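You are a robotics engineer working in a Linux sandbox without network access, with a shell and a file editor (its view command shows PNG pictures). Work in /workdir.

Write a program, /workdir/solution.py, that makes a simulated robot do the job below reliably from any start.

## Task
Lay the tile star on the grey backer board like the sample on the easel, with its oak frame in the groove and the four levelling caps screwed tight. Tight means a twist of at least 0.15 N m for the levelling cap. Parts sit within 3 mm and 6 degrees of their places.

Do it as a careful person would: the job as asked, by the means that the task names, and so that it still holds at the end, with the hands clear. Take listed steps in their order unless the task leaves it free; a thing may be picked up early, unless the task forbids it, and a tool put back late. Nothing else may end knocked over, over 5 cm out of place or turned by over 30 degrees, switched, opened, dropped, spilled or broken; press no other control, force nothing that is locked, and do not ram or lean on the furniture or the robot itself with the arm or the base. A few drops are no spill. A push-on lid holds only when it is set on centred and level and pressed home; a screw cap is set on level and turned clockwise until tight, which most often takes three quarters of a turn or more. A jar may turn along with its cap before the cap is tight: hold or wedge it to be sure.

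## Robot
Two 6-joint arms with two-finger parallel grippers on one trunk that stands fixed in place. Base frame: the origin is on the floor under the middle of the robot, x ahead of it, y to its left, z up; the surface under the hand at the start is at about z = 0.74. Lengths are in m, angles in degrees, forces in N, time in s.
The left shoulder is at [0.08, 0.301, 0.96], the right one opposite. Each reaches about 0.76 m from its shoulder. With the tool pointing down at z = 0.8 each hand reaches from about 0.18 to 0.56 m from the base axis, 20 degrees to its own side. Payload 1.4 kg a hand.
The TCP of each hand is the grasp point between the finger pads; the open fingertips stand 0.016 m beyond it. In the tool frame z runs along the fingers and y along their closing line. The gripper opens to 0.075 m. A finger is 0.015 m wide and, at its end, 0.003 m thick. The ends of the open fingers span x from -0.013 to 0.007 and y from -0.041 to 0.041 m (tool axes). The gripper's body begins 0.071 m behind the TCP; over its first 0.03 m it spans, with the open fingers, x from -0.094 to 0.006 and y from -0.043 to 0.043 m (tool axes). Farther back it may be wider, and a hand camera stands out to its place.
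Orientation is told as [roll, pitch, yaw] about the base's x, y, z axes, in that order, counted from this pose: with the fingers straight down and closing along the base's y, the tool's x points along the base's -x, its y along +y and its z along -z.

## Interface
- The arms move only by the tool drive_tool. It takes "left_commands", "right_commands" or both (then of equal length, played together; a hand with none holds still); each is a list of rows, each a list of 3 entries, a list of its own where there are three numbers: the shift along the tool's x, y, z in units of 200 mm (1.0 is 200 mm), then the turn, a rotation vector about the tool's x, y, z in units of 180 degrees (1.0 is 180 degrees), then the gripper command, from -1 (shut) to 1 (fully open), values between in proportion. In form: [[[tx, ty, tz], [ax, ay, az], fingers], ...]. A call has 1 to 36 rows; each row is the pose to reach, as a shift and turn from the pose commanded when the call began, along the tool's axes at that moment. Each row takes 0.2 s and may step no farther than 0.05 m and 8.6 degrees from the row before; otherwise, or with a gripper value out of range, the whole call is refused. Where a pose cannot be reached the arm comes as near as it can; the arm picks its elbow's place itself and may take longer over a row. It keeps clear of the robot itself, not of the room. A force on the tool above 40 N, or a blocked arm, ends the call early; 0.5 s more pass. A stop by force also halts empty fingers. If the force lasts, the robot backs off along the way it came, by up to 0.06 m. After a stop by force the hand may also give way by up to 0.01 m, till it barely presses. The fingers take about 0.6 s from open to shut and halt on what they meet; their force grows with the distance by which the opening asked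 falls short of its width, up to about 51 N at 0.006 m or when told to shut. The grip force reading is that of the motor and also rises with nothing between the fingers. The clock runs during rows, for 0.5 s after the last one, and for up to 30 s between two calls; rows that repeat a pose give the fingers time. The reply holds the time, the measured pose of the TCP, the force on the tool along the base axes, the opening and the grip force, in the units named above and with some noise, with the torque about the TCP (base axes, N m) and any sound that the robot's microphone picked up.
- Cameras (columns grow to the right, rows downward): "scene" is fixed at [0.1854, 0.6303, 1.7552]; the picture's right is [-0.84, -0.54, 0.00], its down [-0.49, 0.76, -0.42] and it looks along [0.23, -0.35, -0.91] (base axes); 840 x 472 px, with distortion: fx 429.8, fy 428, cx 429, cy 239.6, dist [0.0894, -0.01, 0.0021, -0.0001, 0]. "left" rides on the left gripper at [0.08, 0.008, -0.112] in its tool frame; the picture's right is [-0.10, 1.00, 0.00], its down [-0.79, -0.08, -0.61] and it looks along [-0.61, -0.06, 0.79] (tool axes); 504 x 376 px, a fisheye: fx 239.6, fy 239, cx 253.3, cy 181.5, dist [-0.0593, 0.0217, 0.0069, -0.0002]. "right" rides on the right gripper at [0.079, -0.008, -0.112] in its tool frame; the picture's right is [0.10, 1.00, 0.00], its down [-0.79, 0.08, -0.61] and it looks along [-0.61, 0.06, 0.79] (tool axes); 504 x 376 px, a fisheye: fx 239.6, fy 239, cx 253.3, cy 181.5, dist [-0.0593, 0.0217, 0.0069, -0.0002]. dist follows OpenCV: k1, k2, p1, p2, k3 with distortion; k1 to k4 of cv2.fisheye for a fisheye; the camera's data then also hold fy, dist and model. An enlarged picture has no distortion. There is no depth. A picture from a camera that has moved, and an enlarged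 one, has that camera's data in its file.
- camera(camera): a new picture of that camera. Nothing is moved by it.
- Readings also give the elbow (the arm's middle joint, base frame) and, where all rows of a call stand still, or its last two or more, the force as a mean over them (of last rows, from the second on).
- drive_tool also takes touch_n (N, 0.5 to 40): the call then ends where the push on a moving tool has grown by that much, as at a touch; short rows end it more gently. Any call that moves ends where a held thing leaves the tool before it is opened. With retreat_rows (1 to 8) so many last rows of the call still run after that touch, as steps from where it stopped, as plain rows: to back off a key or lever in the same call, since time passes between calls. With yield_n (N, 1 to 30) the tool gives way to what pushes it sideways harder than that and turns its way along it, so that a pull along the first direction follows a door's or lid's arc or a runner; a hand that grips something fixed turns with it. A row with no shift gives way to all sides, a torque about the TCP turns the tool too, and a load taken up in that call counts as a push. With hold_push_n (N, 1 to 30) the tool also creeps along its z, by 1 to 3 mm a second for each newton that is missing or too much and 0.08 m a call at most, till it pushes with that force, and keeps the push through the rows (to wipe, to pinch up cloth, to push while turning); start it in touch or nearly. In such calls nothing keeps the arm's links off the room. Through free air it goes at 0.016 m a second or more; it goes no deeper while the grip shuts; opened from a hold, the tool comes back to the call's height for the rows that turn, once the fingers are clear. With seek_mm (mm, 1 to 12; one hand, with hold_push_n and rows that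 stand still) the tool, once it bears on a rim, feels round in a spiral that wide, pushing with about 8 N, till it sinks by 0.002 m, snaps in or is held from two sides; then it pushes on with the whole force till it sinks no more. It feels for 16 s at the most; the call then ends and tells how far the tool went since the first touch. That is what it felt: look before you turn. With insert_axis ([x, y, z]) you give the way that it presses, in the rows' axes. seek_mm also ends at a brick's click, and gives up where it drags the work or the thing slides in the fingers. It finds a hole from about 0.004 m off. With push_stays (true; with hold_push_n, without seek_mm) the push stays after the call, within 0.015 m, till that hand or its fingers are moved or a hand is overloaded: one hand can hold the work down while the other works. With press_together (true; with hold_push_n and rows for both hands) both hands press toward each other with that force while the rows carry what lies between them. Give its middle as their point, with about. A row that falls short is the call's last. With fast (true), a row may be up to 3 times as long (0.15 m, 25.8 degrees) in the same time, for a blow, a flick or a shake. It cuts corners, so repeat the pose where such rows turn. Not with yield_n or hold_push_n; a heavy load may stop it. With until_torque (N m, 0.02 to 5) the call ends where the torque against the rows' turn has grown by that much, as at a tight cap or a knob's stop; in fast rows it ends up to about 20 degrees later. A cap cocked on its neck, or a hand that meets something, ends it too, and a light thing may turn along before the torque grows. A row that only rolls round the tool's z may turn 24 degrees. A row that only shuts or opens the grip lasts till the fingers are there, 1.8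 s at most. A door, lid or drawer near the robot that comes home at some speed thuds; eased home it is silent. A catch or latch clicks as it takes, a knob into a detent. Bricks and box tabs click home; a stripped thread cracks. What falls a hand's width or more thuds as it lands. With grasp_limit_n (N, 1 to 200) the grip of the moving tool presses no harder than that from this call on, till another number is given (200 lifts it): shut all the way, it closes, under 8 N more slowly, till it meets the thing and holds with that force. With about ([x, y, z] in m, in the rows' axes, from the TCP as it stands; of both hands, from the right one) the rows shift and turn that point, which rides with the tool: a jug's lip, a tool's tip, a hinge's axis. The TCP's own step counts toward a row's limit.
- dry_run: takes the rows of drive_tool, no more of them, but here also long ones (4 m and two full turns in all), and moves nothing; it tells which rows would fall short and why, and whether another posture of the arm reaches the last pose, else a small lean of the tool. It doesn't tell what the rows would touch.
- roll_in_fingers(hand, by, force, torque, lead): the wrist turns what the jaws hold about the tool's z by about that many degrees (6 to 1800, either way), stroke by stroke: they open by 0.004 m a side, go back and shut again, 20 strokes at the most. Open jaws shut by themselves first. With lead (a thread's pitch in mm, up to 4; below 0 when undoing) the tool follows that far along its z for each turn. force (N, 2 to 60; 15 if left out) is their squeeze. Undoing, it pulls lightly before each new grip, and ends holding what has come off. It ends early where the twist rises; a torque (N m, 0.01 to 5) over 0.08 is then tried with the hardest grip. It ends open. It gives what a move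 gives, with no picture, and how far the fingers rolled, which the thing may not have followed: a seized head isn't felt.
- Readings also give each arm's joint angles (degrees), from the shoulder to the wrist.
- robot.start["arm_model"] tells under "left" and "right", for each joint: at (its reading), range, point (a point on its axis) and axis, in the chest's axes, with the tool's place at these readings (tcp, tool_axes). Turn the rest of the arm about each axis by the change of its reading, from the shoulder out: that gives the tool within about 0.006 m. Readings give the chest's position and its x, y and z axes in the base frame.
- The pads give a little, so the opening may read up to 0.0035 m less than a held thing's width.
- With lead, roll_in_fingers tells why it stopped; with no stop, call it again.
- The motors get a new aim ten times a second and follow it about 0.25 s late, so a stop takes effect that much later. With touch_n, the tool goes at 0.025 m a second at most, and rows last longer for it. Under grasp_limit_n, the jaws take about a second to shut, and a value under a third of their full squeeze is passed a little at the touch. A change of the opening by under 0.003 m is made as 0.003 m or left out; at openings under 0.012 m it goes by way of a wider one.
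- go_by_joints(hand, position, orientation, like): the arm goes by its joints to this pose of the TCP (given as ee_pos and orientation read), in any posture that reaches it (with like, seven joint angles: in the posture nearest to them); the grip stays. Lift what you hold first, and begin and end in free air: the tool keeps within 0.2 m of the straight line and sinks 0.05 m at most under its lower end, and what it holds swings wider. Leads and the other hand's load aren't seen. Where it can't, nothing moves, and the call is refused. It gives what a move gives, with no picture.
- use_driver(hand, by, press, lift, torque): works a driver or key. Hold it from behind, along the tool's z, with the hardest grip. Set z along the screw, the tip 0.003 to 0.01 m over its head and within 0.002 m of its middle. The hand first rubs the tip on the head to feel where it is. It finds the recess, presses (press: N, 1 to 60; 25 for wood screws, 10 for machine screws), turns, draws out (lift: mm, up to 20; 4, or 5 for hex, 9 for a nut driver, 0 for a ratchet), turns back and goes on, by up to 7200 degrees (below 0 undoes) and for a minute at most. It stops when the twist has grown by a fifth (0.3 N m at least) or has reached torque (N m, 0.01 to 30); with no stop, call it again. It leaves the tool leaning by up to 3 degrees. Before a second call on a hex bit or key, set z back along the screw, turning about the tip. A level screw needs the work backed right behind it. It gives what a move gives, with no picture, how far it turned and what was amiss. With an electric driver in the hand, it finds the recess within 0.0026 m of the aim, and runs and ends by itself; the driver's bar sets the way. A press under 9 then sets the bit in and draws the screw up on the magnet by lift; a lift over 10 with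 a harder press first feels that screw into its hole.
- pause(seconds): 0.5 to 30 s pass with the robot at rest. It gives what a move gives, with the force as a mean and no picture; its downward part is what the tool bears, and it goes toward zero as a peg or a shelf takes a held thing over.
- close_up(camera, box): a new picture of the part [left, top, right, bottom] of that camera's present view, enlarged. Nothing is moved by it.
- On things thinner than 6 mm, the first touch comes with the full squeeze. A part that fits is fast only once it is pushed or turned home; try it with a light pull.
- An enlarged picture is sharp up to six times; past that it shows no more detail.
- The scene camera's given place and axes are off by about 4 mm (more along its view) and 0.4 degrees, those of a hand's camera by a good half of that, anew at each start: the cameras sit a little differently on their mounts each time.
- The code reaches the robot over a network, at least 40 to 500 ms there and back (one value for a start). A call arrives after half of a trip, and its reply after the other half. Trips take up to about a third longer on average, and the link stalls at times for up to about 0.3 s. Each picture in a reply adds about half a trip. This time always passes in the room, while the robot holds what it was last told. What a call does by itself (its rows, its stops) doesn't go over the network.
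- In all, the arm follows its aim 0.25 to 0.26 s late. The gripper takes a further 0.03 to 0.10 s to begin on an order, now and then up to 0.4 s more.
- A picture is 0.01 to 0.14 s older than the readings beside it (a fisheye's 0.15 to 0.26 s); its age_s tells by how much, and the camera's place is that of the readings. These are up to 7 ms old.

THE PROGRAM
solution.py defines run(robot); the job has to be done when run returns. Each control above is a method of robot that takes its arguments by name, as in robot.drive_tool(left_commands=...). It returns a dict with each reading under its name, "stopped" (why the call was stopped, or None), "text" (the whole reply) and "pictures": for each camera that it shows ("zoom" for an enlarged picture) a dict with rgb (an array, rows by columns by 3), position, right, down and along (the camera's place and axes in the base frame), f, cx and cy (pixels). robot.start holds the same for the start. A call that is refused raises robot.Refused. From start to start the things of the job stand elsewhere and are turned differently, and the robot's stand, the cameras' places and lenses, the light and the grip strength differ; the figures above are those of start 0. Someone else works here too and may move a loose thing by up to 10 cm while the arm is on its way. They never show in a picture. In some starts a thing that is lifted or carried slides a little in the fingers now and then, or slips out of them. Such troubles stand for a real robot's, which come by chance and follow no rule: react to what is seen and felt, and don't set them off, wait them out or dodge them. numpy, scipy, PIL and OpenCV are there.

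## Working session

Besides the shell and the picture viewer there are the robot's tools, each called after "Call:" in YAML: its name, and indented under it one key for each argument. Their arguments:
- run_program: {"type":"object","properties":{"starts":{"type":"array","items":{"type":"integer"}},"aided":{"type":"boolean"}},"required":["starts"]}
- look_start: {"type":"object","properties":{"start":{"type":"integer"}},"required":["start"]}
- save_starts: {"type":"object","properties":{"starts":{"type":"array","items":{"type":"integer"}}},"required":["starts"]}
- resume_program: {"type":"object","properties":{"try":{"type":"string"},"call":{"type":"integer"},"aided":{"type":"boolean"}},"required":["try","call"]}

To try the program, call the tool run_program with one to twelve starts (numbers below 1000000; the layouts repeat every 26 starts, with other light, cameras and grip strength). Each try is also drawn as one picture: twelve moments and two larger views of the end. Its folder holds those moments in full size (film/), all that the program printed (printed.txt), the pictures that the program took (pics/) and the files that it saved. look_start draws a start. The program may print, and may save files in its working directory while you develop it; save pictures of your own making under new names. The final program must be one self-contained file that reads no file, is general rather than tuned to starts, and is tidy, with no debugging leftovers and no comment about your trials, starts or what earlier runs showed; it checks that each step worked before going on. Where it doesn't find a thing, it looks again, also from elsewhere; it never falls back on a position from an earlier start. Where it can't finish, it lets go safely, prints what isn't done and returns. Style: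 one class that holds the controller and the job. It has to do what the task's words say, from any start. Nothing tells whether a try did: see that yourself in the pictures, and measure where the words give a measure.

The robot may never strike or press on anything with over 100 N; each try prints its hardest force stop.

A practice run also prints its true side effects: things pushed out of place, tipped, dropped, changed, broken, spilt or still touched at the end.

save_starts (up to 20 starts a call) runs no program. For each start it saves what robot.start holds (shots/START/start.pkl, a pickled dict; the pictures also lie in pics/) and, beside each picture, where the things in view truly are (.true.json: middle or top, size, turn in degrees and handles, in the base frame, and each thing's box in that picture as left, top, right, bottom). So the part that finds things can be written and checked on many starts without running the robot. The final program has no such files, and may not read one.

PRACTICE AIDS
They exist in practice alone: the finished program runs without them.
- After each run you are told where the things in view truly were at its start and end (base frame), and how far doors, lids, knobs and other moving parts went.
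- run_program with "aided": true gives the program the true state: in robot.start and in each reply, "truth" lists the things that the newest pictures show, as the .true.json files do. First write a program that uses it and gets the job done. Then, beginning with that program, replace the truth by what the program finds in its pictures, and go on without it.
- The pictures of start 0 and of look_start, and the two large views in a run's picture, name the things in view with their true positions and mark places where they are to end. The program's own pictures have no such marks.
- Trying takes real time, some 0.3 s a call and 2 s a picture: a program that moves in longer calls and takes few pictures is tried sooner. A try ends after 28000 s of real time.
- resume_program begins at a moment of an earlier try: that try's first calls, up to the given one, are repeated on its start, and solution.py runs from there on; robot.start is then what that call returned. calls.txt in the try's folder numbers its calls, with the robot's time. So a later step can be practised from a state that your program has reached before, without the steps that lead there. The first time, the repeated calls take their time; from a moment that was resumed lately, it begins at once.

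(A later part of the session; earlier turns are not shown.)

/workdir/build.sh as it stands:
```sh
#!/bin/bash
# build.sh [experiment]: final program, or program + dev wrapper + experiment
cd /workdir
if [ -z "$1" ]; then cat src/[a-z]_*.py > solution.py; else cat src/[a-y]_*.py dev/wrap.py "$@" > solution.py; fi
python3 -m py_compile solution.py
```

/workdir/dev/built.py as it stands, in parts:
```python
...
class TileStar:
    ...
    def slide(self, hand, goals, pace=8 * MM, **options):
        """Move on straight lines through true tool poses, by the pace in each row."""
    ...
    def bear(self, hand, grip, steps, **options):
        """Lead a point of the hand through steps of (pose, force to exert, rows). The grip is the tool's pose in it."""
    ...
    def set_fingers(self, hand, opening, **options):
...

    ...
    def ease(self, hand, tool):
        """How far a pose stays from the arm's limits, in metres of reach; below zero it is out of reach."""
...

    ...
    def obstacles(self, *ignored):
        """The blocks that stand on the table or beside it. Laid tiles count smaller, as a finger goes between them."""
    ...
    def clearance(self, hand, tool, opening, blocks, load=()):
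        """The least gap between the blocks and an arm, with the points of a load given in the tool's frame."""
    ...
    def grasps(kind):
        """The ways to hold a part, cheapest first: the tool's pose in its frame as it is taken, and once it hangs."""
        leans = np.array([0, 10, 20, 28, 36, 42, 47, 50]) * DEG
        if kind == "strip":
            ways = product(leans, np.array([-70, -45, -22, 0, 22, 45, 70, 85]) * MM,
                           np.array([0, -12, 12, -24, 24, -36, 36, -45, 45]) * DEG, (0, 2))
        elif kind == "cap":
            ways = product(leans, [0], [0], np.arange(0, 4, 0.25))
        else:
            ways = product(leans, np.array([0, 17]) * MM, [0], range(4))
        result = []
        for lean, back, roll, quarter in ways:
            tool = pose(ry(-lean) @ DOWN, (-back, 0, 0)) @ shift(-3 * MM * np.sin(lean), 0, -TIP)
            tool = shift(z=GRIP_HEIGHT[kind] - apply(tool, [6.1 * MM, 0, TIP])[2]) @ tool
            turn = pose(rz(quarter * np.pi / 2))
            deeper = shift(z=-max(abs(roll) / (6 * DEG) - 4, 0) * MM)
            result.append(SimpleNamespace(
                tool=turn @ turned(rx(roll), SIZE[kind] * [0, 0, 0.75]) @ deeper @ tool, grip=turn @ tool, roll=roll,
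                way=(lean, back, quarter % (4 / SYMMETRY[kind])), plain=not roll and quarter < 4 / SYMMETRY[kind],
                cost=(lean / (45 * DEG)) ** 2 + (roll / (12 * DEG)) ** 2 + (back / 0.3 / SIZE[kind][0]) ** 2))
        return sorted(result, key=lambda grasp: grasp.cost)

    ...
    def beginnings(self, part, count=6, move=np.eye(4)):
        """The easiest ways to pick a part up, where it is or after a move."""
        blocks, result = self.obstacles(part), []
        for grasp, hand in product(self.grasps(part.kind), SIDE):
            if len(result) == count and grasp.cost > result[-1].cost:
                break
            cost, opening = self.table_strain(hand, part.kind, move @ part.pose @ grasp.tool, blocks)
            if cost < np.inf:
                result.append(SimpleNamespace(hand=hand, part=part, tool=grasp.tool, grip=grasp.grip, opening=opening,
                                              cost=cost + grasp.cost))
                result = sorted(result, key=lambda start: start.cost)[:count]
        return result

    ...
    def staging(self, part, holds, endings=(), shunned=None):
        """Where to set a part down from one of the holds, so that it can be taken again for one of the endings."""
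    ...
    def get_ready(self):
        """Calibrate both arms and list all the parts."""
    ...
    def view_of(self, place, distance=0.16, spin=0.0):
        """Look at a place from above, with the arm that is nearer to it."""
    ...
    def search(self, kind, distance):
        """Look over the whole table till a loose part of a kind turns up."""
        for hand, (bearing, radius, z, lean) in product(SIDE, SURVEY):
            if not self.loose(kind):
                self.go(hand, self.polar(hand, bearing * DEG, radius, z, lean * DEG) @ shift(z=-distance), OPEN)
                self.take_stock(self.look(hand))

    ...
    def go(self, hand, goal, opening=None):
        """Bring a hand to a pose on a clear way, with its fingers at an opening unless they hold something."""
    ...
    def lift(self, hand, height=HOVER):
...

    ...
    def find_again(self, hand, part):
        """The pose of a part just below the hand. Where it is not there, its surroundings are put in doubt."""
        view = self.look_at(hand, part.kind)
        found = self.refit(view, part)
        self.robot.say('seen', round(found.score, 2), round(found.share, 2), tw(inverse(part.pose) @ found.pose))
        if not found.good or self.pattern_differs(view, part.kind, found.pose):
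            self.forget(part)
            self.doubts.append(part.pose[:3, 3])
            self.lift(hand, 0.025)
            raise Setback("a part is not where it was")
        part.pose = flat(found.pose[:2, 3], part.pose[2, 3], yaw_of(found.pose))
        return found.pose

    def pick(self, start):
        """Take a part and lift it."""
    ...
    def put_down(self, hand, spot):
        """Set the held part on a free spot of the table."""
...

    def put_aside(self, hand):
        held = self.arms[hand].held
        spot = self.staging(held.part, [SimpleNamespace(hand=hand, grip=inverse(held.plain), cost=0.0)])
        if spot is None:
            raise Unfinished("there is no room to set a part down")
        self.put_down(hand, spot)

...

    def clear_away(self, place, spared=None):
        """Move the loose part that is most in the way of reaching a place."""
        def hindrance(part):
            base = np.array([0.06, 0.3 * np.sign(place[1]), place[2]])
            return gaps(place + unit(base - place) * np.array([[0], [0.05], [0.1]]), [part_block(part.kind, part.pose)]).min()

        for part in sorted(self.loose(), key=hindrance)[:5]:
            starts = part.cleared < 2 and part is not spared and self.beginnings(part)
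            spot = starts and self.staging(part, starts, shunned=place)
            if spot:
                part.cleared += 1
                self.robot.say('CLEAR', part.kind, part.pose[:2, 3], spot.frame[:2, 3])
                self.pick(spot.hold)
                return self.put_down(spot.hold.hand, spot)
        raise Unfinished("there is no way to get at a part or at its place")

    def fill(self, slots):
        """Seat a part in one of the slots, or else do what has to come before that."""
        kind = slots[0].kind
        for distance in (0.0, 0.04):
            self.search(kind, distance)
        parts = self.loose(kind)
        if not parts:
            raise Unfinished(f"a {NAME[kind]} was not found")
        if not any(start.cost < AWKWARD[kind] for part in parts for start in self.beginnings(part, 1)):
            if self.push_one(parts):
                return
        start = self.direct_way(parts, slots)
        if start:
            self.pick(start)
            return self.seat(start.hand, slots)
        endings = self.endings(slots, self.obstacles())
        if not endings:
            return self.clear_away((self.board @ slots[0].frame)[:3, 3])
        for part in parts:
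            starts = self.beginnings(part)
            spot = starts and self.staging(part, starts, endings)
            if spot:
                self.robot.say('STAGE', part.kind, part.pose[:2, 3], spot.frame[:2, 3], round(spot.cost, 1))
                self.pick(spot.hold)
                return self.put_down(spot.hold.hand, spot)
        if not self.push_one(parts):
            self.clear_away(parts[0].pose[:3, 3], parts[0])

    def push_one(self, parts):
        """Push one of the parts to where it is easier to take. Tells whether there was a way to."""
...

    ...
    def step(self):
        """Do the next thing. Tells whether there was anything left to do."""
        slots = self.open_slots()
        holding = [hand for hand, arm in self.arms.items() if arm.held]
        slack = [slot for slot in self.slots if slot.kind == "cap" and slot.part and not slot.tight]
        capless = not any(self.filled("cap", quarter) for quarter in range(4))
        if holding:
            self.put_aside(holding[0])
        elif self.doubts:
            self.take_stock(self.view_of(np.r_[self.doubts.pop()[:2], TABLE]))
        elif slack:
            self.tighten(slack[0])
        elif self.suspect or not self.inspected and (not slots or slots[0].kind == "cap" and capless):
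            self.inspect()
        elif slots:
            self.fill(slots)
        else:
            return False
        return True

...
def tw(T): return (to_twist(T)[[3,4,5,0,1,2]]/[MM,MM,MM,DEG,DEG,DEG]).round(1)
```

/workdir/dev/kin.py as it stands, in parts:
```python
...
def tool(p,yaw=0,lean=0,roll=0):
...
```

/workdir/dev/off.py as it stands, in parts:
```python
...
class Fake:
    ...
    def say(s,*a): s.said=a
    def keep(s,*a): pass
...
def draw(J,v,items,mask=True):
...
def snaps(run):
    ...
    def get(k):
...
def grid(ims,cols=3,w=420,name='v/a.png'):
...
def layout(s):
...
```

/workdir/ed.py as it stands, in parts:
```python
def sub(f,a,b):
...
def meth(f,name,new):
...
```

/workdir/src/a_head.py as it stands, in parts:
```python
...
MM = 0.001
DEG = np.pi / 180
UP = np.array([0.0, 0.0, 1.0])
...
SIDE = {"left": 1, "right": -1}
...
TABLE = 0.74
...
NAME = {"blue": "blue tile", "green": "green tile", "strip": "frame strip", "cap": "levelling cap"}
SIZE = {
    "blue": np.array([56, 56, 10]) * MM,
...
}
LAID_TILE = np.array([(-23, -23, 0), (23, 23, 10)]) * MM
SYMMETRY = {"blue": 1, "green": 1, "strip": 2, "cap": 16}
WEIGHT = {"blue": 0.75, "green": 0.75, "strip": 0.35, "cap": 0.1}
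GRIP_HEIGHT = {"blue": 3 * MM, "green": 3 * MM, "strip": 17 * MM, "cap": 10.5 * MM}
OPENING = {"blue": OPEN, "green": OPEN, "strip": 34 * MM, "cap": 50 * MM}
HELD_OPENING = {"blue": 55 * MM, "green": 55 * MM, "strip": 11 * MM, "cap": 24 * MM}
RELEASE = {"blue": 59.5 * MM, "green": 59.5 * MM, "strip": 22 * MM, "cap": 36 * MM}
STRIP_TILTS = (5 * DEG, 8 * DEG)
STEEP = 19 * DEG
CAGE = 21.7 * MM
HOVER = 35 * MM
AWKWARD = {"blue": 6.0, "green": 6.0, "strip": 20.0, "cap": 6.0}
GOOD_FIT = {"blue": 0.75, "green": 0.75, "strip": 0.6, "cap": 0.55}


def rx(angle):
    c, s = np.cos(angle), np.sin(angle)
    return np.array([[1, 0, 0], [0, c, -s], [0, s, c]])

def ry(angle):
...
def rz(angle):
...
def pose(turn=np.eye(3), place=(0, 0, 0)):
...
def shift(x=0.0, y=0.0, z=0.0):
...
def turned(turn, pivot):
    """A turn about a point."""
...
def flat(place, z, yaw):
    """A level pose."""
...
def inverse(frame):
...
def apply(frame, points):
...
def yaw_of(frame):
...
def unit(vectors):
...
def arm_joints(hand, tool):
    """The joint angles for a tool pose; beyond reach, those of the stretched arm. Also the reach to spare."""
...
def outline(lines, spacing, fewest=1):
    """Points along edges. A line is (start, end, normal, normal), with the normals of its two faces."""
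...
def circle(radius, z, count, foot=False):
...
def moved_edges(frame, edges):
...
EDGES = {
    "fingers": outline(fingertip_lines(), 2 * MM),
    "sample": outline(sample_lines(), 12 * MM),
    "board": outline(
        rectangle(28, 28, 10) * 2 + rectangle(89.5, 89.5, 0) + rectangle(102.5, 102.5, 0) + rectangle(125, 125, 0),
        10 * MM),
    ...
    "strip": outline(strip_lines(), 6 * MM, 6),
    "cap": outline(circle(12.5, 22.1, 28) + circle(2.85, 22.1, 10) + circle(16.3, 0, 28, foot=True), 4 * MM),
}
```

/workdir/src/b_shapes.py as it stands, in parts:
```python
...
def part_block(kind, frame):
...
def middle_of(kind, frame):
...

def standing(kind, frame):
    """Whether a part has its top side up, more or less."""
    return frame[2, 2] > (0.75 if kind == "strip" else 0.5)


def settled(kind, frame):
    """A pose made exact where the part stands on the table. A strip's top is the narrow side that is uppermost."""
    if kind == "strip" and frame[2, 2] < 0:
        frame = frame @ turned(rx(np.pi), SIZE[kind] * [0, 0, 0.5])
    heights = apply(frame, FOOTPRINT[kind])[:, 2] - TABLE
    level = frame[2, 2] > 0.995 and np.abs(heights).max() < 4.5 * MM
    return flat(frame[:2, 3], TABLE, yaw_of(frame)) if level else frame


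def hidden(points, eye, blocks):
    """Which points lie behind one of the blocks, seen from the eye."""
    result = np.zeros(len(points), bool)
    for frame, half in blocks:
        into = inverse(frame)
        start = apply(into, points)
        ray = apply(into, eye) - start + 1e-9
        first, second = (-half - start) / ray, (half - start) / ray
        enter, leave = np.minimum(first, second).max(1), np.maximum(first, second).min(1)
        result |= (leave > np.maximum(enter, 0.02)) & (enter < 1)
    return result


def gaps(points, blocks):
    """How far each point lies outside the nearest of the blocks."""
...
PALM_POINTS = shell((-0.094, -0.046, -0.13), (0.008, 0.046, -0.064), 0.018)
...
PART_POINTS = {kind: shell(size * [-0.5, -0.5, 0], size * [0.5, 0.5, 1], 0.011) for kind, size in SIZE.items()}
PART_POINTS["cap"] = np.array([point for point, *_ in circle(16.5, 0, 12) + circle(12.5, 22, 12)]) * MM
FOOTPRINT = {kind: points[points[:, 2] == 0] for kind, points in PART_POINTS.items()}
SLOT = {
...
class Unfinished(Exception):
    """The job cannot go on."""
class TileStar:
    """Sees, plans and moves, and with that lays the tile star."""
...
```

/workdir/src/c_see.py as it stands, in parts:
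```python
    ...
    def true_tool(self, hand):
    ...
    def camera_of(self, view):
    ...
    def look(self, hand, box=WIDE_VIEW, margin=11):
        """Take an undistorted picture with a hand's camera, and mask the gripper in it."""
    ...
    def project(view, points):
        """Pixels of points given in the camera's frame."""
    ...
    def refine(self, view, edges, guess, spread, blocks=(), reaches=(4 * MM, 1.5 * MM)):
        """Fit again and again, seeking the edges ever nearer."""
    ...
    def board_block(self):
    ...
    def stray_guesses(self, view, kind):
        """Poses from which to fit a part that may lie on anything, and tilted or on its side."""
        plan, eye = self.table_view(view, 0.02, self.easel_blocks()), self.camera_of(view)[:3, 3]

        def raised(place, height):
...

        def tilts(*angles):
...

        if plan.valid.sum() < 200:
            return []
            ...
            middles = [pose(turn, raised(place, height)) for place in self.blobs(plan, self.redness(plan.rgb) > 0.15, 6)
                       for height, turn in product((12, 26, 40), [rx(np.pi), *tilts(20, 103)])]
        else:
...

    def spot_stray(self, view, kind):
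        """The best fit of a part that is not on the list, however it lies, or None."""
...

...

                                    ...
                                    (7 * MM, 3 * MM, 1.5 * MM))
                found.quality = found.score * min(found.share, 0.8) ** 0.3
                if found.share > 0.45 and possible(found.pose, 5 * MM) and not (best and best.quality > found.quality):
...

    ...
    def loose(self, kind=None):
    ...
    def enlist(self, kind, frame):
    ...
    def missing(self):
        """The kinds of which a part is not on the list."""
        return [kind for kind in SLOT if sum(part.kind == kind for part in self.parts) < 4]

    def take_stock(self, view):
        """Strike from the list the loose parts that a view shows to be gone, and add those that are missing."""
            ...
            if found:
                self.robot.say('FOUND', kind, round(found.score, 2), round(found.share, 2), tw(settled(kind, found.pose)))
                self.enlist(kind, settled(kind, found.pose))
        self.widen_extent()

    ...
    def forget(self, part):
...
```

```bash
cd /workdir && cat dev/off.py | head -40; cat > t56.py <<'E'
from dev.off import *
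run=sys.argv[1];get,idx=snaps(run)
D=[l.split() for l in open(f'runs/{run}/say.txt') if ' DROP ' in l]
K=[(next(k for k,(c,fn) in enumerate(idx) if c>int(d[0]) and fn=='view_of')+int(os.environ.get('N',0)),d[2]) for d in D]
extra=[]
for k,kind in K:
    J,v=get(k);J.robot.say=lambda *a:None;J.parts+=extra
    if kind=='cap':
        blocks=J.obstacles();solids=blocks+[part_block(p.kind,p.pose) for p in J.parts];R=[]
        for g in J.stray_guesses(v,kind):
            f=J.refine(v,EDGES[kind],g,[6*DEG]*3+[6*MM]*3,blocks,(7*MM,3*MM,1.5*MM));P=apply(f.pose,PART_POINTS[kind])
            R.append((round(f.score,2),round(f.share,2),round(np.arccos(min(1,f.pose[2,2]))/DEG),(middle_of(kind,f.pose)/MM).round(),round((P[:,2].min()-TABLE)/MM),round(gaps(P,solids).min()/MM),round(gaps(middle_of(kind,f.pose)[None],solids)[0]/MM)))
        R.sort(key=lambda r:-r[0]);print(v.call);[print('  ',*r) for r in [r for r in R if r[-1]>3 and r[1]>.45][:6]]
    f=J.spot_stray(v,kind)
    if f: extra.append(J.enlist(kind,settled(kind,f.pose)))
E
export OMP_NUM_THREADS=1; python3 t56.py 042_start25 & python3 t56.py 042_start3 > /tmp/o3; wait; cat /tmp/o3
```

```text
# offline helpers: build the class from src and feed it logged pictures
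import sys,glob,os,pickle,json,time
sys.path.insert(0,'/workdir')
from sheet import sheet
_src=''.join(open(f).read() for f in sorted(glob.glob('/workdir/src/[a-y]_*.py')))
open('/workdir/dev/built.py','w').write(_src+'\ndef tw(T): return (to_twist(T)[[3,4,5,0,1,2]]/[MM,MM,MM,DEG,DEG,DEG]).round(1)\n')
from dev.built import *
np.set_printoptions(precision=4,suppress=True,linewidth=200)
def load(run):
    run=(glob.glob(f'/workdir/runs/{run}') or sorted(glob.glob(f'/workdir/runs/{run}*')))[0]
    L=pickle.load(open(run+'/log.pkl','rb'))
    fs=[f for f in sorted(glob.glob(run+'/pics/*.png'),key=lambda f:int(f.split('/')[-1].split('_')[0])) if '/000_' not in f]
    k=0
    for n,a,r in L[1:]:
        for c,p in r.get('pictures',{}).items():
            p['file']=fs[k];k+=1
    return L
class Fake:
    def __init__(s,L): s.start=L[0][2];s.next=None
    def say(s,*a): s.said=a
    def keep(s,*a): pass
    Refused=KeyError
    def close_up(s,**k):
        p=dict(s.next);p['rgb']=cv2.imread(p['file'])[:,:,::-1].copy();return {'pictures':{'zoom':p}}
def views(run):
    L=load(run);rb=Fake(L);J=TileStar(rb);V=[]
    for n,a,r in L[1:]:
        for h in SIDE:
            if h+'_ee_pos' in r: J.note_joints(h,arm_joints(h,J.tool_reading(r,h))[0]);J.arms[h].opening=r[h+'_opening']
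        if n=='close_up' and a['camera'] in SIDE:
            rb.next=r['pictures']['zoom'];v=J.look(a['camera']);v.file=rb.next['file'];V.append(v)
    return J,V
def truth(s):
    T={}
    for f in glob.glob(f'/workdir/shots/{s%26}/pics/*.true.json'):
        for t in json.load(open(f))['things']: T[tuple(t['centre'])]=t
    return [({'b':'blue','g':'green','o':'strip','l':'cap'}[t['name'][0]],np.array(t['centre']),t['yaw']) for t in T.values()]
def draw(J,v,items,mask=True):
    im=np.clip(v.rgb*1.15,0,255).astype(np.uint8)[:,:,::-1].copy()
    if mask: im[cv2.morphologyEx(v.free,cv2.MORPH_GRADIENT,np.ones((2,2),np.uint8))>0]=(255,128,0)
69
   0.83 1.0 101 [460. -43. 780.] 26 -1 14
   0.83 1.0 101 [460. -43. 780.] 26 -1 14
   0.69 1.0 101 [417. 267. 774.] 20 12 28
   0.69 1.0 119 [414. 247. 782.] 25 21 37
   0.68 0.92 27 [464. -40. 772.] 15 -4 5
   0.67 0.96 27 [464. -40. 773.] 16 -5 6
131
   0.73 1.0 103 [475.  67. 778.] 23 0 18
   0.72 1.0 102 [482.  62. 769.] 15 -2 13
   0.71 1.0 102 [482.  62. 769.] 15 -2 13
   0.69 1.0 15 [480.  63. 774.] 20 -1 18
   0.69 1.0 179 [482.  63. 764.] 12 -4 7
   0.69 1.0 15 [480.  64. 776.] 21 -1 19
146
   0.92 1.0 0 [ 397. -310.  751.] 0 8 25
   0.92 1.0 0 [ 397. -310.  751.] 0 8 25
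   0.92 1.0 0 [ 397. -310.  751.] 0 8 25
   0.92 1.0 0 [ 397. -310.  751.] 0 8 25
   0.92 1.0 0 [ 397. -310.  751.] 0 8 25
   0.92 1.0 0 [ 397. -310.  751.] 0 8 25
188
   0.88 1.0 1 [425. 140. 751.] 0 36 53
   0.87 1.0 179 [423. 141. 744.] -8 37 54
   0.87 1.0 1 [425. 140. 750.] -1 36 53
   0.87 1.0 1 [425. 140. 750.] -1 36 53
   0.87 1.0 1 [425. 140. 751.] -1 36 53
   0.87 1.0 1 [425. 140. 751.] -1 36 53
109
   0.91 0.94 2 [495.  42. 765.] 13 -3 8
   0.91 1.0 1 [495.  42. 766.] 14 -2 9
   0.9 0.79 1 [496.  41. 763.] 12 -5 6
   0.9 1.0 1 [495.  42. 766.] 14 -2 9
   0.9 0.88 1 [495.  41. 764.] 13 -4 8
   0.9 0.79 3 [497.  40. 761.] 9 -8 4
123
   0.96 0.78 2 [ 514. -105.  761.] 10 -6 5
   0.96 1.0 1 [ 512. -106.  764.] 13 -4 8
   0.96 1.0 1 [ 512. -106.  765.] 13 -3 8
   0.96 0.82 2 [ 513. -106.  763.] 12 -5 7
   0.96 0.78 2 [ 514. -105.  761.] 9 -7 4
   0.96 0.79 2 [ 514. -105.  762.] 10 -6 5
136
   0.92 1.0 2 [ 372. -159.  765.] 13 -2 9
   0.92 1.0 2 [ 371. -159.  765.] 14 -2 9
   0.92 1.0 2 [ 372. -159.  765.] 13 -3 8
   0.92 0.91 3 [ 372. -159.  764.] 12 -4 7
   0.92 1.0 2 [ 371. -159.  765.] 13 -3 9
   0.92 1.0 2 [ 371. -159.  766.] 14 -2 9
177
   0.87 1.0 1 [349. 159. 760.] 8 -1 10
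   0.87 1.0 1 [349. 159. 760.] 9 -1 10
   0.87 1.0 1 [349. 159. 760.] 9 -1 10
   0.87 1.0 1 [350. 159. 759.] 8 -2 9
   0.87 1.0 1 [350. 159. 759.] 8 -2 9
   0.87 1.0 1 [349. 159. 760.] 8 -2 10
```

```bash
cd /workdir && sed -n 40,80p dev/off.py; cat > t57.py <<'E'
from dev.off import *
get,idx=snaps('042_start25');ims=[]
for k,(c,fn) in enumerate(idx):
    if c in(131,133):
        J,v=get(k);p=J.project(v,apply(inverse(J.camera_of(v)),[0.482,0.063,0.767])).astype(int)
        for items in([],[(EDGES['cap'],shift(0.483,0.062,0.7565),'')]):
            im=draw(J,v,items,mask=False);ims.append(cv2.resize(im[p[1]-45:p[1]+45,p[0]-45:p[0]+45],None,fx=4,fy=4,interpolation=cv2.INTER_CUBIC))
        print(apply(inverse(J.board),[0.482,0.063,0.767]))
grid(ims,4,330)
E
python3 t57.py
```

```text
    if mask: im[cv2.morphologyEx(v.free,cv2.MORPH_GRADIENT,np.ones((2,2),np.uint8))>0]=(255,128,0)
    for E,T,txt in items:
        X=apply(inverse(J.camera_of(v))@T,E[:,0]);u=J.project(v,X)
        for p in u[X[:,2]>.02]: cv2.circle(im,tuple(np.round(np.clip(p,-999,999)*8).astype(int).tolist()),8,(0,255,255),-1,cv2.LINE_AA,3)
        cv2.putText(im,txt,tuple(np.clip(u.mean(0),5,470).astype(int).tolist()),0,0.5,(255,0,255),1)
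    return im
def tagged(run):
    J,V=views(run);L=load(run);tags=[a['tag'] for n,a,r in L if n=='note' and 'tag' in a]
    for v,t in zip(V,tags): v.tag=t
    return J,V
def recal(J,V):
    for v in V:
        if v.tag=='board0':
            f=J.spot_board(v)
            if J.board is None: J.board=pose(rz(yaw_of(f.pose)),[*f.pose[:2,3],0.757])
            J.add_sighting(v,f);J.calibrate(5)
        if v.tag=='board':
            f=J.fit(v,EDGES['board'],J.board,[2*DEG]*3+[8*MM]*3,reach=10*MM)
            if f.score>0.7: J.add_sighting(v,f);J.calibrate()
        if v.tag=='finger': J.fit_fingers(v)
        if v.tag=='easel' and J.easel is None: J.easel=J.spot_easel(v).pose
def dataset():
    D=pickle.load(open('/workdir/v/D.pkl','rb'))
    for J,V in D.values():
        for v in V: v.rgb=v.rgb.astype(np.float32)
    return D

def snaps(run):
    run=f'/workdir/runs/{run}';S=pickle.load(open(run+'/snaps.pkl','rb'))
    fs=sorted(glob.glob(run+'/pics/*zoom.png'),key=lambda f:int(f.split('/')[-1].split('_')[0]))[-len(S):]
    def get(k):
        n,fn,hand,p,st=S[k];J=TileStar.__new__(TileStar);J.__dict__.update(pickle.loads(st));J.robot=Fake([(0,0,0)]);J.robot.next=dict(p,file=fs[k]);v=J.look(hand,margin=p.get('margin',11));v.file=fs[k];v.call=n;v.fn=fn;return J,v
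    return get,[(s[0],s[1]) for s in S]
def grid(ims,cols=3,w=420,name='v/a.png'):
    ims=[cv2.resize(im,(w,w),interpolation=cv2.INTER_AREA) for im in ims];ims+=[ims[0]*0]*(-len(ims)%cols)
    cv2.imwrite('/workdir/'+name,np.vstack([np.hstack(ims[k:k+cols]) for k in range(0,len(ims),cols)]))
def layout(s):
    J=TileStar(Fake([(0,0,pickle.load(open(f'/workdir/shots/{s}/start.pkl','rb')))]));(x,y),T=pickle.load(open('/workdir/v/layouts.pkl','rb'))[s]
    x,y={1:(.565,.01),8:(.465,-.04)}.get(s,(x,y));J.board=flat((x,y),TABLE+BED_HEIGHT,0);J.easel=pose(ry(-60*DEG),(x+.282,y,.7565+.141))
    for a in J.arms.values(): a.error[:]=0;a.error[BASE]=[.006,0,0]
    J.parts=[SimpleNamespace(kind=k,number=i,cleared=0,placed=False,pose=flat(c,TABLE,yaw*DEG+{'blue':np.pi/2}.get(k,0))) for i,(k,c,yaw) in enumerate(T)]
[0.0163 0.101  0.0105]
[0.0163 0.101  0.0105]
```

View /workdir/v/a.png

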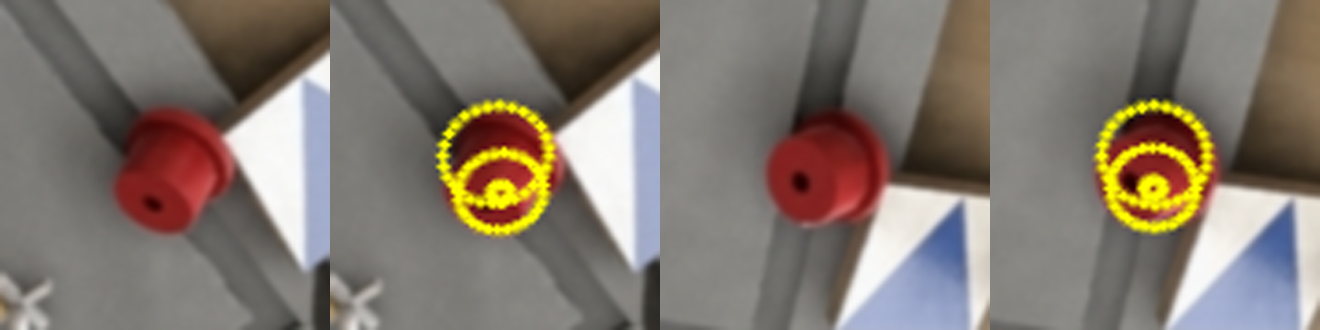

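```bash
cd /workdir && cat ed.py && cat > /tmp/p1.py <<'E'
from ed import *
A,B,C,E_,F,G,H=('src/%s.py'%n for n in('a_head','b_shapes','c_see','e_plan','f_start','g_hold','h_job'))
s=open(A).read()
i,j=s.index('SIZE = {'),s.index('\n\n\ndef rx')
s=s[:i]+'''LAID_TILE = np.array([(-23, -23, 0), (23, 23, 10)]) * MM
STRIP_TILTS = (5 * DEG, 8 * DEG)
STEEP = 19 * DEG
CAGE = 21.7 * MM
HOVER = 35 * MM
TIP_UP_ROOM = 9 * MM

# What there is to know of each kind of part. A strip or cap that lies on its side is a kind of its own.
KINDS = ("blue", "green", "strip", "cap", "fallen strip", "fallen cap")
SIZE = dict(zip(KINDS, np.array([(56, 56, 10), (56, 56, 10), (191, 12, 24), (33, 33, 22), (191, 24, 12), (40, 33, 33)]) * MM))
SYMMETRY = dict(zip(KINDS, (1, 1, 2, 16, 2, 1)))
WEIGHT = dict(zip(KINDS, (0.75, 0.75, 0.35, 0.1, 0.35, 0.1)))
GRIP_HEIGHT = dict(zip(KINDS, np.array([3, 3, 17, 10.5, 8, 9]) * MM))
OPENING = dict(zip(KINDS, np.array([75, 75, 34, 50, 46, 58]) * MM))
HELD_OPENING = dict(zip(KINDS, np.array([55, 55, 11, 24, 23, 32]) * MM))
RELEASE = dict(zip(KINDS, np.array([59.5, 59.5, 22, 36, 31, 46]) * MM))
AWKWARD = dict(zip(KINDS, (6.0, 6.0, 20.0, 6.0, 20.0, 20.0)))
GOOD_FIT = dict(zip(KINDS, (0.75, 0.75, 0.6, 0.55, 0.6, 0.55)))'''+s[j:]
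open(A,'w').write(s)
sub(A,'''"cap": outline(circle(12.5, 22.1, 28) + circle(2.85, 22.1, 10) + circle(16.3, 0, 28, foot=True), 4 * MM),
}
''','''"cap": outline(circle(12.5, 22.1, 28) + circle(2.85, 22.1, 10) + circle(16.3, 0, 28, foot=True), 4 * MM),
}

# How a part lies in the frame of its fallen kind, and the turns of that frame from which it tips onto its foot.
LYING = {"strip": pose(rx(90 * DEG), (0, 12 * MM, 6 * MM)), "cap": pose(ry(103 * DEG), (-2.4 * MM, 0, 17.2 * MM))}
TIPPING = {"fallen strip": [turned(rx(side * 69 * DEG), np.array([0, -side * 12 * MM, 0])) for side in (1, -1)],
           "fallen cap": [turned(ry(-68 * DEG), np.array([-6 * MM, 0, 0]))]}
EDGES |= {"fallen " + kind: moved_edges(frame, EDGES[kind]) for kind, frame in LYING.items()}
''')
s=open(B).read()
i,j=s.index('def standing'),s.index('def hidden')
s=s[:i]+'''def settled(kind, frame):
    """The kind and pose under which to list a part: top side up if it has two, and exact where it rests on the table."""
    if kind in LYING and abs(frame[2, 2]) < 0.7:
        spins = np.arange(0, 360, 180 if kind == "strip" else 1) * DEG
        frames = [frame @ pose(rz(spin)) @ inverse(LYING[kind]) for spin in spins]
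        kind, frame = "fallen " + kind, max(frames, key=lambda each: each[2, 2])
    if kind == "strip" and frame[2, 2] < 0:
        frame = frame @ turned(rx(np.pi), SIZE[kind] * [0, 0, 0.5])
    level = frame[2, 2] > 0.995 and np.abs(apply(frame, FOOTPRINT[kind])[:, 2] - TABLE).max() < 4.5 * MM
    return kind, flat(frame[:2, 3], TABLE, yaw_of(frame)) if level else frame


'''+s[j:]
open(B,'w').write(s)
sub(B,'''FOOTPRINT = {''','''PART_POINTS["fallen cap"] = apply(LYING["cap"], PART_POINTS["cap"])
FOOTPRINT = {''')
sub(B,'points[points[:, 2] == 0]','points[points[:, 2] < 1 * MM]')
sub(C,'tilts(20, 103)','tilts(18, 36, 103)')
sub(C,'''found.quality = found.score * min(found.share, 0.8) ** 0.3''','''found.quality = found.score * min(found.share, 0.8) ** 0.3 - 0.06 * (kind == "cap" and found.pose[2, 2] < 0.7)''')
sub(C,'sum(part.kind == kind for part in self.parts)','sum(part.kind.endswith(kind) for part in self.parts)')
sub(C,'''tw(settled(kind, found.pose)))
                self.enlist(kind, settled(kind, found.pose))''','''settled(kind, found.pose)[0], tw(settled(kind, found.pose)[1]))
                self.enlist(*settled(kind, found.pose))''')
sub(E_,'''        elif kind == "cap":
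            ways = product(leans, [0], [0], np.arange(0, 4, 0.25))
''','''        elif kind == "cap":
            ways = product(leans, [0], [0], np.arange(0, 4, 0.25))
        elif kind in TIPPING:
            ways = product(leans, np.array([-0.2, 0, 0.2] if "strip" in kind else [0]) * SIZE[kind][0], [0], (0, 2))
''')
sub(E_,'''                cost=(lean / (45 * DEG)) ** 2 + (roll / (12 * DEG)) ** 2 + (back / 0.3 / SIZE[kind][0]) ** 2))
''','''                cost=(lean / (45 * DEG)) ** 2 + (roll / (12 * DEG)) ** 2 + (back / 0.3 / SIZE[kind][0]) ** 2,
                tips=False))
        for grasp, turn in product(list(result), TIPPING.get(kind, ())):
            grip = shift(z=TIP_UP_ROOM) @ turn @ grasp.tool
            if apply(grip, PALM_POINTS)[:, 2].min() > 6 * MM and grip[2, 2] < -0.34 - 0.3 * (kind == "fallen cap"):
                result.append(SimpleNamespace(tool=grasp.tool, grip=grip, cost=grasp.cost - 8, tips=True))
''')
sub(E_,'''                                              cost=cost + grasp.cost))''','''                                              cost=cost + grasp.cost, tips=grasp.tips))''')
sub(G,'''        part.pose = flat(found.pose[:2, 3], part.pose[2, 3], yaw_of(found.pose))
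        return found.pose''','''        part.kind, part.pose = settled(part.kind, found.pose)
        return found.pose''')
sub(G,'''    def put_aside(self, hand):''','''    def tip_up(self, hand, spot):
        """Set a fallen part on its edge, so far upright that it tips onto its foot when the fingers draw back."""
        arm = self.arms[hand]
        part, grip = arm.held.part, spot.grip
        self.go(hand, shift(z=0.02) @ spot.frame @ grip)
        low = shift(z=-TIP_UP_ROOM) @ spot.frame
        self.bear(hand, grip, [(shift(z=6 * MM) @ low, 0 * UP, 6), (low, -1.5 * UP, 5), (low, -1.5 * UP, 1)])
        self.robot.say('tip', tw(inverse(low) @ self.true_tool(hand) @ inverse(grip))); self.look(hand, [150,40,355,245])
        arm.held = None
        self.forget(part)
        self.doubts.append(spot.frame[:3, 3])
        self.set_fingers(hand, RELEASE[part.kind])
        self.look(hand, [150,40,355,245])
        back = shift(*unit((low @ grip)[:3, 2] * [1, 1, 0]) * -0.025) @ low
        self.bear(hand, grip, [(back, -1.0 * UP, 5)])
        self.lift(hand, 0.05)

    def move(self, part, endings=(), shunned=None):
        """Carry a part to a free spot of the table. Tells whether there was a way to."""
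        starts = self.beginnings(part, 12 if part.kind in TIPPING else 6)
        spot = starts and self.staging(part, starts, endings, shunned)
        if spot:
            self.robot.say('MOVE', part.kind, spot.hold.hand, spot.hold.tips, part.pose[:2, 3], spot.frame[:2, 3], round(yaw_of(spot.frame) / DEG), round(spot.cost, 1))
            self.pick(spot.hold)
            (self.tip_up if spot.hold.tips else self.put_down)(spot.hold.hand, spot)
        return bool(spot)

    def put_aside(self, hand):''')
meth(H,'clear_away','''    def clear_away(self, place, spared=None):
        """Move the loose part that is most in the way of reaching a place."""
        def hindrance(part):
            base = np.array([0.06, 0.3 * np.sign(place[1]), place[2]])
            way = place + unit(base - place) * np.array([[0], [0.05], [0.1]])
            return gaps(way, [part_block(part.kind, part.pose)]).min()

        for part in sorted(self.loose(), key=hindrance)[:5]:
            if part.cleared < 2 and part is not spared and hindrance(part) < 0.15:
                part.cleared += 1
                if self.move(part, shunned=place):
                    return
        raise Unfinished("there is no way to get at a part or at its place")

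    def strays(self):
        """The loose parts that have fallen over or do not rest on the table, the highest first."""
        parts = [part for part in self.loose() if part.cleared < 4 and (part.kind in TIPPING or part.pose[2, 3] != TABLE)]
        return sorted(parts, key=lambda part: -middle_of(part.kind, part.pose)[2])

    def put_right(self, part):
        """Bring a stray part to stand on the table, or else to where it can be stood up."""
        part.cleared += 1
        self.suspect |= gaps(apply(part.pose, PART_POINTS[part.kind]), [self.board_block()]).min() < 0.02
        tippings = [SimpleNamespace(hand=hand, grip=grasp.tool, cost=0.0)
                    for hand, grasp in product(SIDE, self.grasps(part.kind)) if grasp.tips]
        if not self.move(part, tippings):
            self.push_one([part])

    def clear_up(self, place):
        """Look at a place that is in doubt, and from other sides as long as a part is missing."""
        for spin in np.array([0, 50, -50]) * DEG:
            self.take_stock(self.view_of(np.r_[place[:2], TABLE], spin=spin))
            if not self.missing():
                break
''')
sub(H,'''        for part in parts:
            starts = self.beginnings(part)
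            spot = starts and self.staging(part, starts, endings)
            if spot:
                self.robot.say('STAGE', part.kind, part.pose[:2, 3], spot.frame[:2, 3], round(spot.cost, 1))
                self.pick(spot.hold)
                return self.put_down(spot.hold.hand, spot)
        if not self.push_one(parts):
''','''        if not any(self.move(part, endings) for part in parts) and not self.push_one(parts):
''')
sub(H,'''            self.take_stock(self.view_of(np.r_[self.doubts.pop()[:2], TABLE]))
''','''            self.clear_up(self.doubts.pop())
        elif self.strays():
            self.put_right(self.strays()[0])
''')
sub(H,'''            self.search(kind, distance)
        parts = self.loose(kind)
''','''            self.search(kind, distance)
        if self.strays():
            return
        parts = self.loose(kind)
''')
sub(F,'''            if not self.loose(kind):
''','''            if not self.loose(kind) and kind in self.missing():
''')
E
PYTHONPATH=. python3 /tmp/p1.py && cat > t58.py <<'E'
from dev.off import *
for k in TIPPING:
    for g in TileStar.grasps(k):
        if g.tips: print(k,round(g.cost,1),tw(g.tool),'| z',g.grip[:3,2].round(2),round(apply(g.grip,PALM_POINTS)[:,2].min()/MM,1))
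    print(apply(TIPPING[k][0],PART_POINTS[k])[:,2].min(),PART_POINTS[k][:,2].min(),len(FOOTPRINT[k]))
J=layout(0)
for x,y,yaw in[(.35,.25,0),(.4,-.3,90),(.62,.2,40),(.25,0.1,100)]:
  for k in TIPPING:
    p=J.enlist(k,flat((x,y),TABLE,yaw*DEG));J.parts=[q for q in J.parts if q is p or np.linalg.norm((q.pose-p.pose)[:3,3])>.13];t=time.time()
    tp=[SimpleNamespace(hand=h,grip=g.tool,cost=0.) for h,g in product(SIDE,J.grasps(k)) if g.tips]
    st=J.beginnings(p,12);s=st and J.staging(p,st,tp)
    print(k,x,y,yaw,len(st),s and (s.hold.hand,s.hold.tips,tw(s.frame),round(s.cost,1),(arm_joints(s.hold.hand,s.frame@s.grip)[0]/DEG).round()),round(time.time()-t,1));J.forget(p)
E
python3 t58.py
```

```text
def sub(f,a,b):
    f='/workdir/src/'+f;s=open(f).read();assert s.count(a)==1,(f,s.count(a),a);open(f,'w').write(s.replace(a,b))
def meth(f,name,new):
    import re
    f='/workdir/src/'+f;s=open(f).read();m=re.search(r'(    @staticmethod\n)?    def '+name+r'\(.*?(?=\n\n    (def |@static|# ----)|\n*\Z)',s,re.S);assert m,name
    open(f,'w').write(s[:m.start()]+new.strip('\n')+s[m.end():])Traceback (most recent call last):
  File "/tmp/p1.py", line 24, in <module>
    sub(A,'''"cap": outline(circle(12.5, 22.1, 28) + circle(2.85, 22.1, 10) + circle(16.3, 0, 28, foot=True), 4 * MM),
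    ~~~^^^^^^^^^^^^^^^^^^^^^^^^^^^^^^^^^^^^^^^^^^^^^^^^^^^^^^^^^^^^^^^^^^^^^^^^^^^^^^^^^^^^^^^^^^^^^^^^^^^^^^^^^^^^^^^
    }
    ^
    ...<7 lines>...
    EDGES |= {"fallen " + kind: moved_edges(frame, EDGES[kind]) for kind, frame in LYING.items()}
    ^^^^^^^^^^^^^^^^^^^^^^^^^^^^^^^^^^^^^^^^^^^^^^^^^^^^^^^^^^^^^^^^^^^^^^^^^^^^^^^^^^^^^^^^^^^^^
    ''')
    ^^^^
  File "/workdir/ed.py", line 2, in sub
    f='/workdir/src/'+f;s=open(f).read();assert s.count(a)==1,(f,s.count(a),a);open(f,'w').write(s.replace(a,b))
                          ~~~~^^^
FileNotFoundError: [Errno 2] No such file or directory: '/workdir/src/src/a_head.py'
python3.13: can't open file '/workdir/t58.py': [Errno 2] No such file or directory
```

```bash
cd /workdir && sed -i "s#f='/workdir/src/'+f;#f='/workdir/src/'+f.split('/')[-1];#" ed.py && python3 - <<'E'
s=open('/tmp/p1.py').read()
i,j=s.index("s=open(A).read()"),s.index("sub(A,'''\"cap\": outline")
open('/tmp/p1.py','w').write(s[:i]+s[j:])
E
PYTHONPATH=. python3 /tmp/p1.py && cat > t58.py <<'E'
from dev.off import *
for k in TIPPING:
    for g in TileStar.grasps(k):
        if g.tips: print(k,round(g.cost,1),tw(g.tool),'| z',g.grip[:3,2].round(2),round(apply(g.grip,PALM_POINTS)[:,2].min()/MM,1))
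    print(apply(TIPPING[k][0],PART_POINTS[k])[:,2].min(),PART_POINTS[k][:,2].min(),len(FOOTPRINT[k]))
J=layout(0)
for x,y,yaw in[(.35,.25,0),(.4,-.3,90),(.62,.2,40),(.25,0.1,100)]:
  for k in TIPPING:
    p=J.enlist(k,flat((x,y),TABLE,yaw*DEG));J.parts=[q for q in J.parts if q is p or np.linalg.norm((q.pose-p.pose)[:3,3])>.13];t=time.time()
    tp=[SimpleNamespace(hand=h,grip=g.tool,cost=0.) for h,g in product(SIDE,J.grasps(k)) if g.tips]
    st=J.beginnings(p,12);s=st and J.staging(p,st,tp)
    print(k,x,y,yaw,len(st),s and (s.hold.hand,s.hold.tips,tw(s.frame),round(s.cost,1),(arm_joints(s.hold.hand,s.frame@s.grip)[0]/DEG).round()),round(time.time()-t,1));J.forget(p)
E
OMP_NUM_THREADS=1 python3 t58.py
```

```text
fallen strip -8.0 [  0.    0.   23.5   0.  180.    0. ] | z [ 0.    0.93 -0.36] 8.6
fallen strip -8.0 [  0.    0.   23.5   0.  180.    0. ] | z [ 0.   -0.93 -0.36] 8.6
fallen strip -8.0 [  0.    0.   23.5 180.   -0.    0. ] | z [ 0.    0.93 -0.36] 8.6
fallen strip -8.0 [  0.    0.   23.5 180.   -0.    0. ] | z [ 0.   -0.93 -0.36] 8.6
fallen strip -8.0 [ -2.2   0.   24.3   0.  170.    0. ] | z [ 0.17  0.92 -0.35] 8.1
fallen strip -8.0 [ -2.2   0.   24.3   0.  170.    0. ] | z [ 0.17 -0.92 -0.35] 8.1
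fallen strip -8.0 [   2.2   -0.    24.3 -179.3    0.    15.7] | z [-0.17  0.92 -0.35] 8.1
fallen strip -8.0 [   2.2   -0.    24.3 -179.3    0.    15.7] | z [-0.17 -0.92 -0.35] 8.1
fallen strip -7.6 [ 38.2   0.   23.5   0.  180.    0. ] | z [ 0.    0.93 -0.36] 8.6
fallen strip -7.6 [ 38.2   0.   23.5   0.  180.    0. ] | z [ 0.   -0.93 -0.36] 8.6
fallen strip -7.6 [-38.2   0.   23.5 180.   -0.    0. ] | z [ 0.    0.93 -0.36] 8.6
fallen strip -7.6 [-38.2   0.   23.5 180.   -0.    0. ] | z [ 0.   -0.93 -0.36] 8.6
fallen strip -7.6 [-38.2   0.   23.5   0.  180.    0. ] | z [ 0.    0.93 -0.36] 8.6
fallen strip -7.6 [-38.2   0.   23.5   0.  180.    0. ] | z [ 0.   -0.93 -0.36] 8.6
fallen strip -7.6 [ 38.2  -0.   23.5 180.   -0.    0. ] | z [ 0.    0.93 -0.36] 8.6
fallen strip -7.6 [ 38.2  -0.   23.5 180.   -0.    0. ] | z [ 0.   -0.93 -0.36] 8.6
fallen strip -7.5 [ 36.    0.   24.3   0.  170.    0. ] | z [ 0.17  0.92 -0.35] 8.1
fallen strip -7.5 [ 36.    0.   24.3   0.  170.    0. ] | z [ 0.17 -0.92 -0.35] 8.1
fallen strip -7.5 [ -36.     0.    24.3 -179.3    0.    15.7] | z [-0.17  0.92 -0.35] 8.1
fallen strip -7.5 [ -36.     0.    24.3 -179.3    0.    15.7] | z [-0.17 -0.92 -0.35] 8.1
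fallen strip -7.5 [-40.4   0.   24.3   0.  170.    0. ] | z [ 0.17  0.92 -0.35] 8.1
fallen strip -7.5 [-40.4   0.   24.3   0.  170.    0. ] | z [ 0.17 -0.92 -0.35] 8.1
fallen strip -7.5 [  40.4   -0.    24.3 -179.3    0.    15.7] | z [-0.17  0.92 -0.35] 8.1
fallen strip -7.5 [  40.4   -0.    24.3 -179.3    0.    15.7] | z [-0.17 -0.92 -0.35] 8.1
0.0 0.0 76
fallen cap -7.6 [   6.    -0.    25.5 -174.7    0.    43.5] | z [ 0.64  0.   -0.77] 18.3
fallen cap -7.4 [   7.7   -0.    25.1 -171.2    0.    55.6] | z [ 0.53  0.   -0.85] 35.6
fallen cap -7.1 [   8.9   -0.    24.6 -168.     0.    64.5] | z [ 0.44  0.   -0.9 ] 48.3
fallen cap -6.9 [   9.8   -0.    24.  -165.1    0.    71.8] | z [ 0.36  0.   -0.93] 58.8
fallen cap -6.8 [  10.4   -0.    23.6 -163.1    0.    76.1] | z [ 0.31  0.   -0.95] 64.9
0.00031708408340185967 7.145099461952631e-05 1
fallen strip 0.35 0.25 0 12 None 0.1
fallen cap 0.35 0.25 0 4 None 0.0
fallen strip 0.4 -0.3 90 12 None 0.0
fallen cap 0.4 -0.3 90 12 None 0.0
fallen strip 0.62 0.2 40 5 None 0.1
fallen cap 0.62 0.2 40 2 None 0.0
fallen strip 0.25 0.1 100 12 None 0.1
fallen cap 0.25 0.1 100 12 None 0.0
```

```bash
cd /workdir && sed -i 's/^J=layout(0)/J=layout(0);J.widen_extent()/; /^for k in TIPPING:/,+3d' t58.py && OMP_NUM_THREADS=1 python3 t58.py; tail -5 dev/off.py
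```

```text
fallen strip 0.35 0.25 0 12 ('left', True, array([439.8, 242.9, 740. ,   0. ,   0. ,   0. ]), np.float64(-6.4), array([ 19.,  64.,  83.,  53., -68., -26.])) 18.9
fallen cap 0.35 0.25 0 4 ('left', False, array([439.8, 267.9, 740. ,   0. ,   0. ,  90. ]), np.float64(0.4), array([  2.,  39., 105.,  37.,  -0.,  88.])) 2.7
fallen strip 0.4 -0.3 90 12 ('right', True, array([ 439.8, -307.1,  740. ,    0. ,    0. ,   30. ]), np.float64(-6.9), array([ 28.,  53., 109.,  13., -69.,   5.])) 4.2
fallen cap 0.4 -0.3 90 12 ('right', True, array([ 439.8, -307.1,  740. ,    0. ,    0. ,   90. ]), np.float64(-7.4), array([-24.,  59.,  84.,  56.,  36., -59.])) 2.2
fallen strip 0.62 0.2 40 5 ('left', False, array([464.8, 267.9, 740. ,   0. ,   0. ,   0. ]), np.float64(1.5), array([ -5.,  29., 130., -15.,   3.,   4.])) 5.0
fallen cap 0.62 0.2 40 2 ('left', False, array([489.8, 292.9, 740. ,  -0. ,  -0. , -90. ]), np.float64(1.4), array([   8.,   51.,   83.,   52.,  -36., -100.])) 4.0
fallen strip 0.25 0.1 100 12 ('left', True, array([439.8, 242.9, 740. ,   0. ,   0. ,   0. ]), np.float64(-6.1), array([ 19.,  64.,  83.,  53., -68., -26.])) 10.2
fallen cap 0.25 0.1 100 12 ('left', True, array([264.8,  92.9, 740. ,  -0. ,  -0. , -90. ]), np.float64(-6.8), array([-11.,  30., 154., -13., -39., 105.])) 4.8
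    for p in J.parts:
        box(part_block(p.kind,p.pose),{'blue':(200,60,0),'green':(0,150,0),'strip':(0,80,140),'cap':(0,0,220)}[p.kind])
    for P in extra: cv2.polylines(im,[px(np.array(P))],False,(255,0,255),1)
    for y in(.3,-.3): cv2.circle(im,tuple(px(np.array([[.06,y]]))[0].tolist()),int(.69*sc),(0,0,0))
    cv2.putText(im,title,(5,20),0,.6,(0,0,0));cv2.rectangle(im,(0,0),im.shape[1::-1],(0,0,0));return im
```

```bash
cd /workdir && cat > dev/e26.py <<'E'
def topple(J,rb,part):
    if part.kind=='strip':
        st=J.beginnings(part,1)[0];turns=[rx(s*50*DEG) for s in(1,-1)]
    else:
        sts=[s for s in J.beginnings(part,400) if s.tool[2,2]>-0.7]
        if not sts: return
        st=sts[0];y=st.tool[:3,1];turns=[Rotation.from_rotvec(y*s*80*DEG).as_matrix() for s in(1,-1)]
    h=st.hand
    for t in turns:
        G=shift(z=0.012)@part.pose@turned(t,SIZE[part.kind]*[0,0,.5])@st.grip
        if J.ease(h,G)>0.005 and J.clearance(h,G,0.05,J.obstacles(part))>0.002: break
    else: return
    J.pick(st);J.go(h,shift(z=0.03)@G);J.slide(h,[G]);J.arms[h].held=None;J.forget(part);J.doubts.append(part.pose[:3,3])
    J.set_fingers(h,0.05);J.lift(h,0.05);rb.say('TOPPLED',part.kind,part.pose[:2,3])
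def main(rb):
    J=TileStar(rb);J.get_ready();rb.say('parts',len(J.parts))
    for part in J.loose('strip')+J.loose('cap')[:3]:
        try:
            topple(J,rb,part)
        except Setback as e: rb.say('setback',e)
        for _ in range(7):
            try:
                rb.keep(J)
                if J.doubts: J.clear_up(J.doubts.pop())
                elif J.strays(): J.put_right(J.strays()[0])
                else: break
            except Setback as e: rb.say('setback',e)
E
./build.sh dev/e26.py; cat rs.sh
```

```text
#!/bin/bash
# rs.sh run [from]: short digest of say.txt
grep -v -E "^[0-9]+ (seen|down|held|board) " /workdir/runs/$1/say.txt | awk -v f=${2:-0} '$1>=f' | sed -E 's/ [bgsc][0-3]:[0-9.]+\/[0-9.]+\/[0-9.]+( |$)/ /g; s/ [bgsc][0-3]:[0-9.]+\/[0-9.]+\/[0-9.]+( |$)/ /g' | cut -c1-330 | awk '/SEAT|CLEAR|STAGE|DRAG|INSPECT|!!|STOP|SOUND/{printf "\n%s",$0;next}{$1="";printf " |%s",$0}'; echo
```

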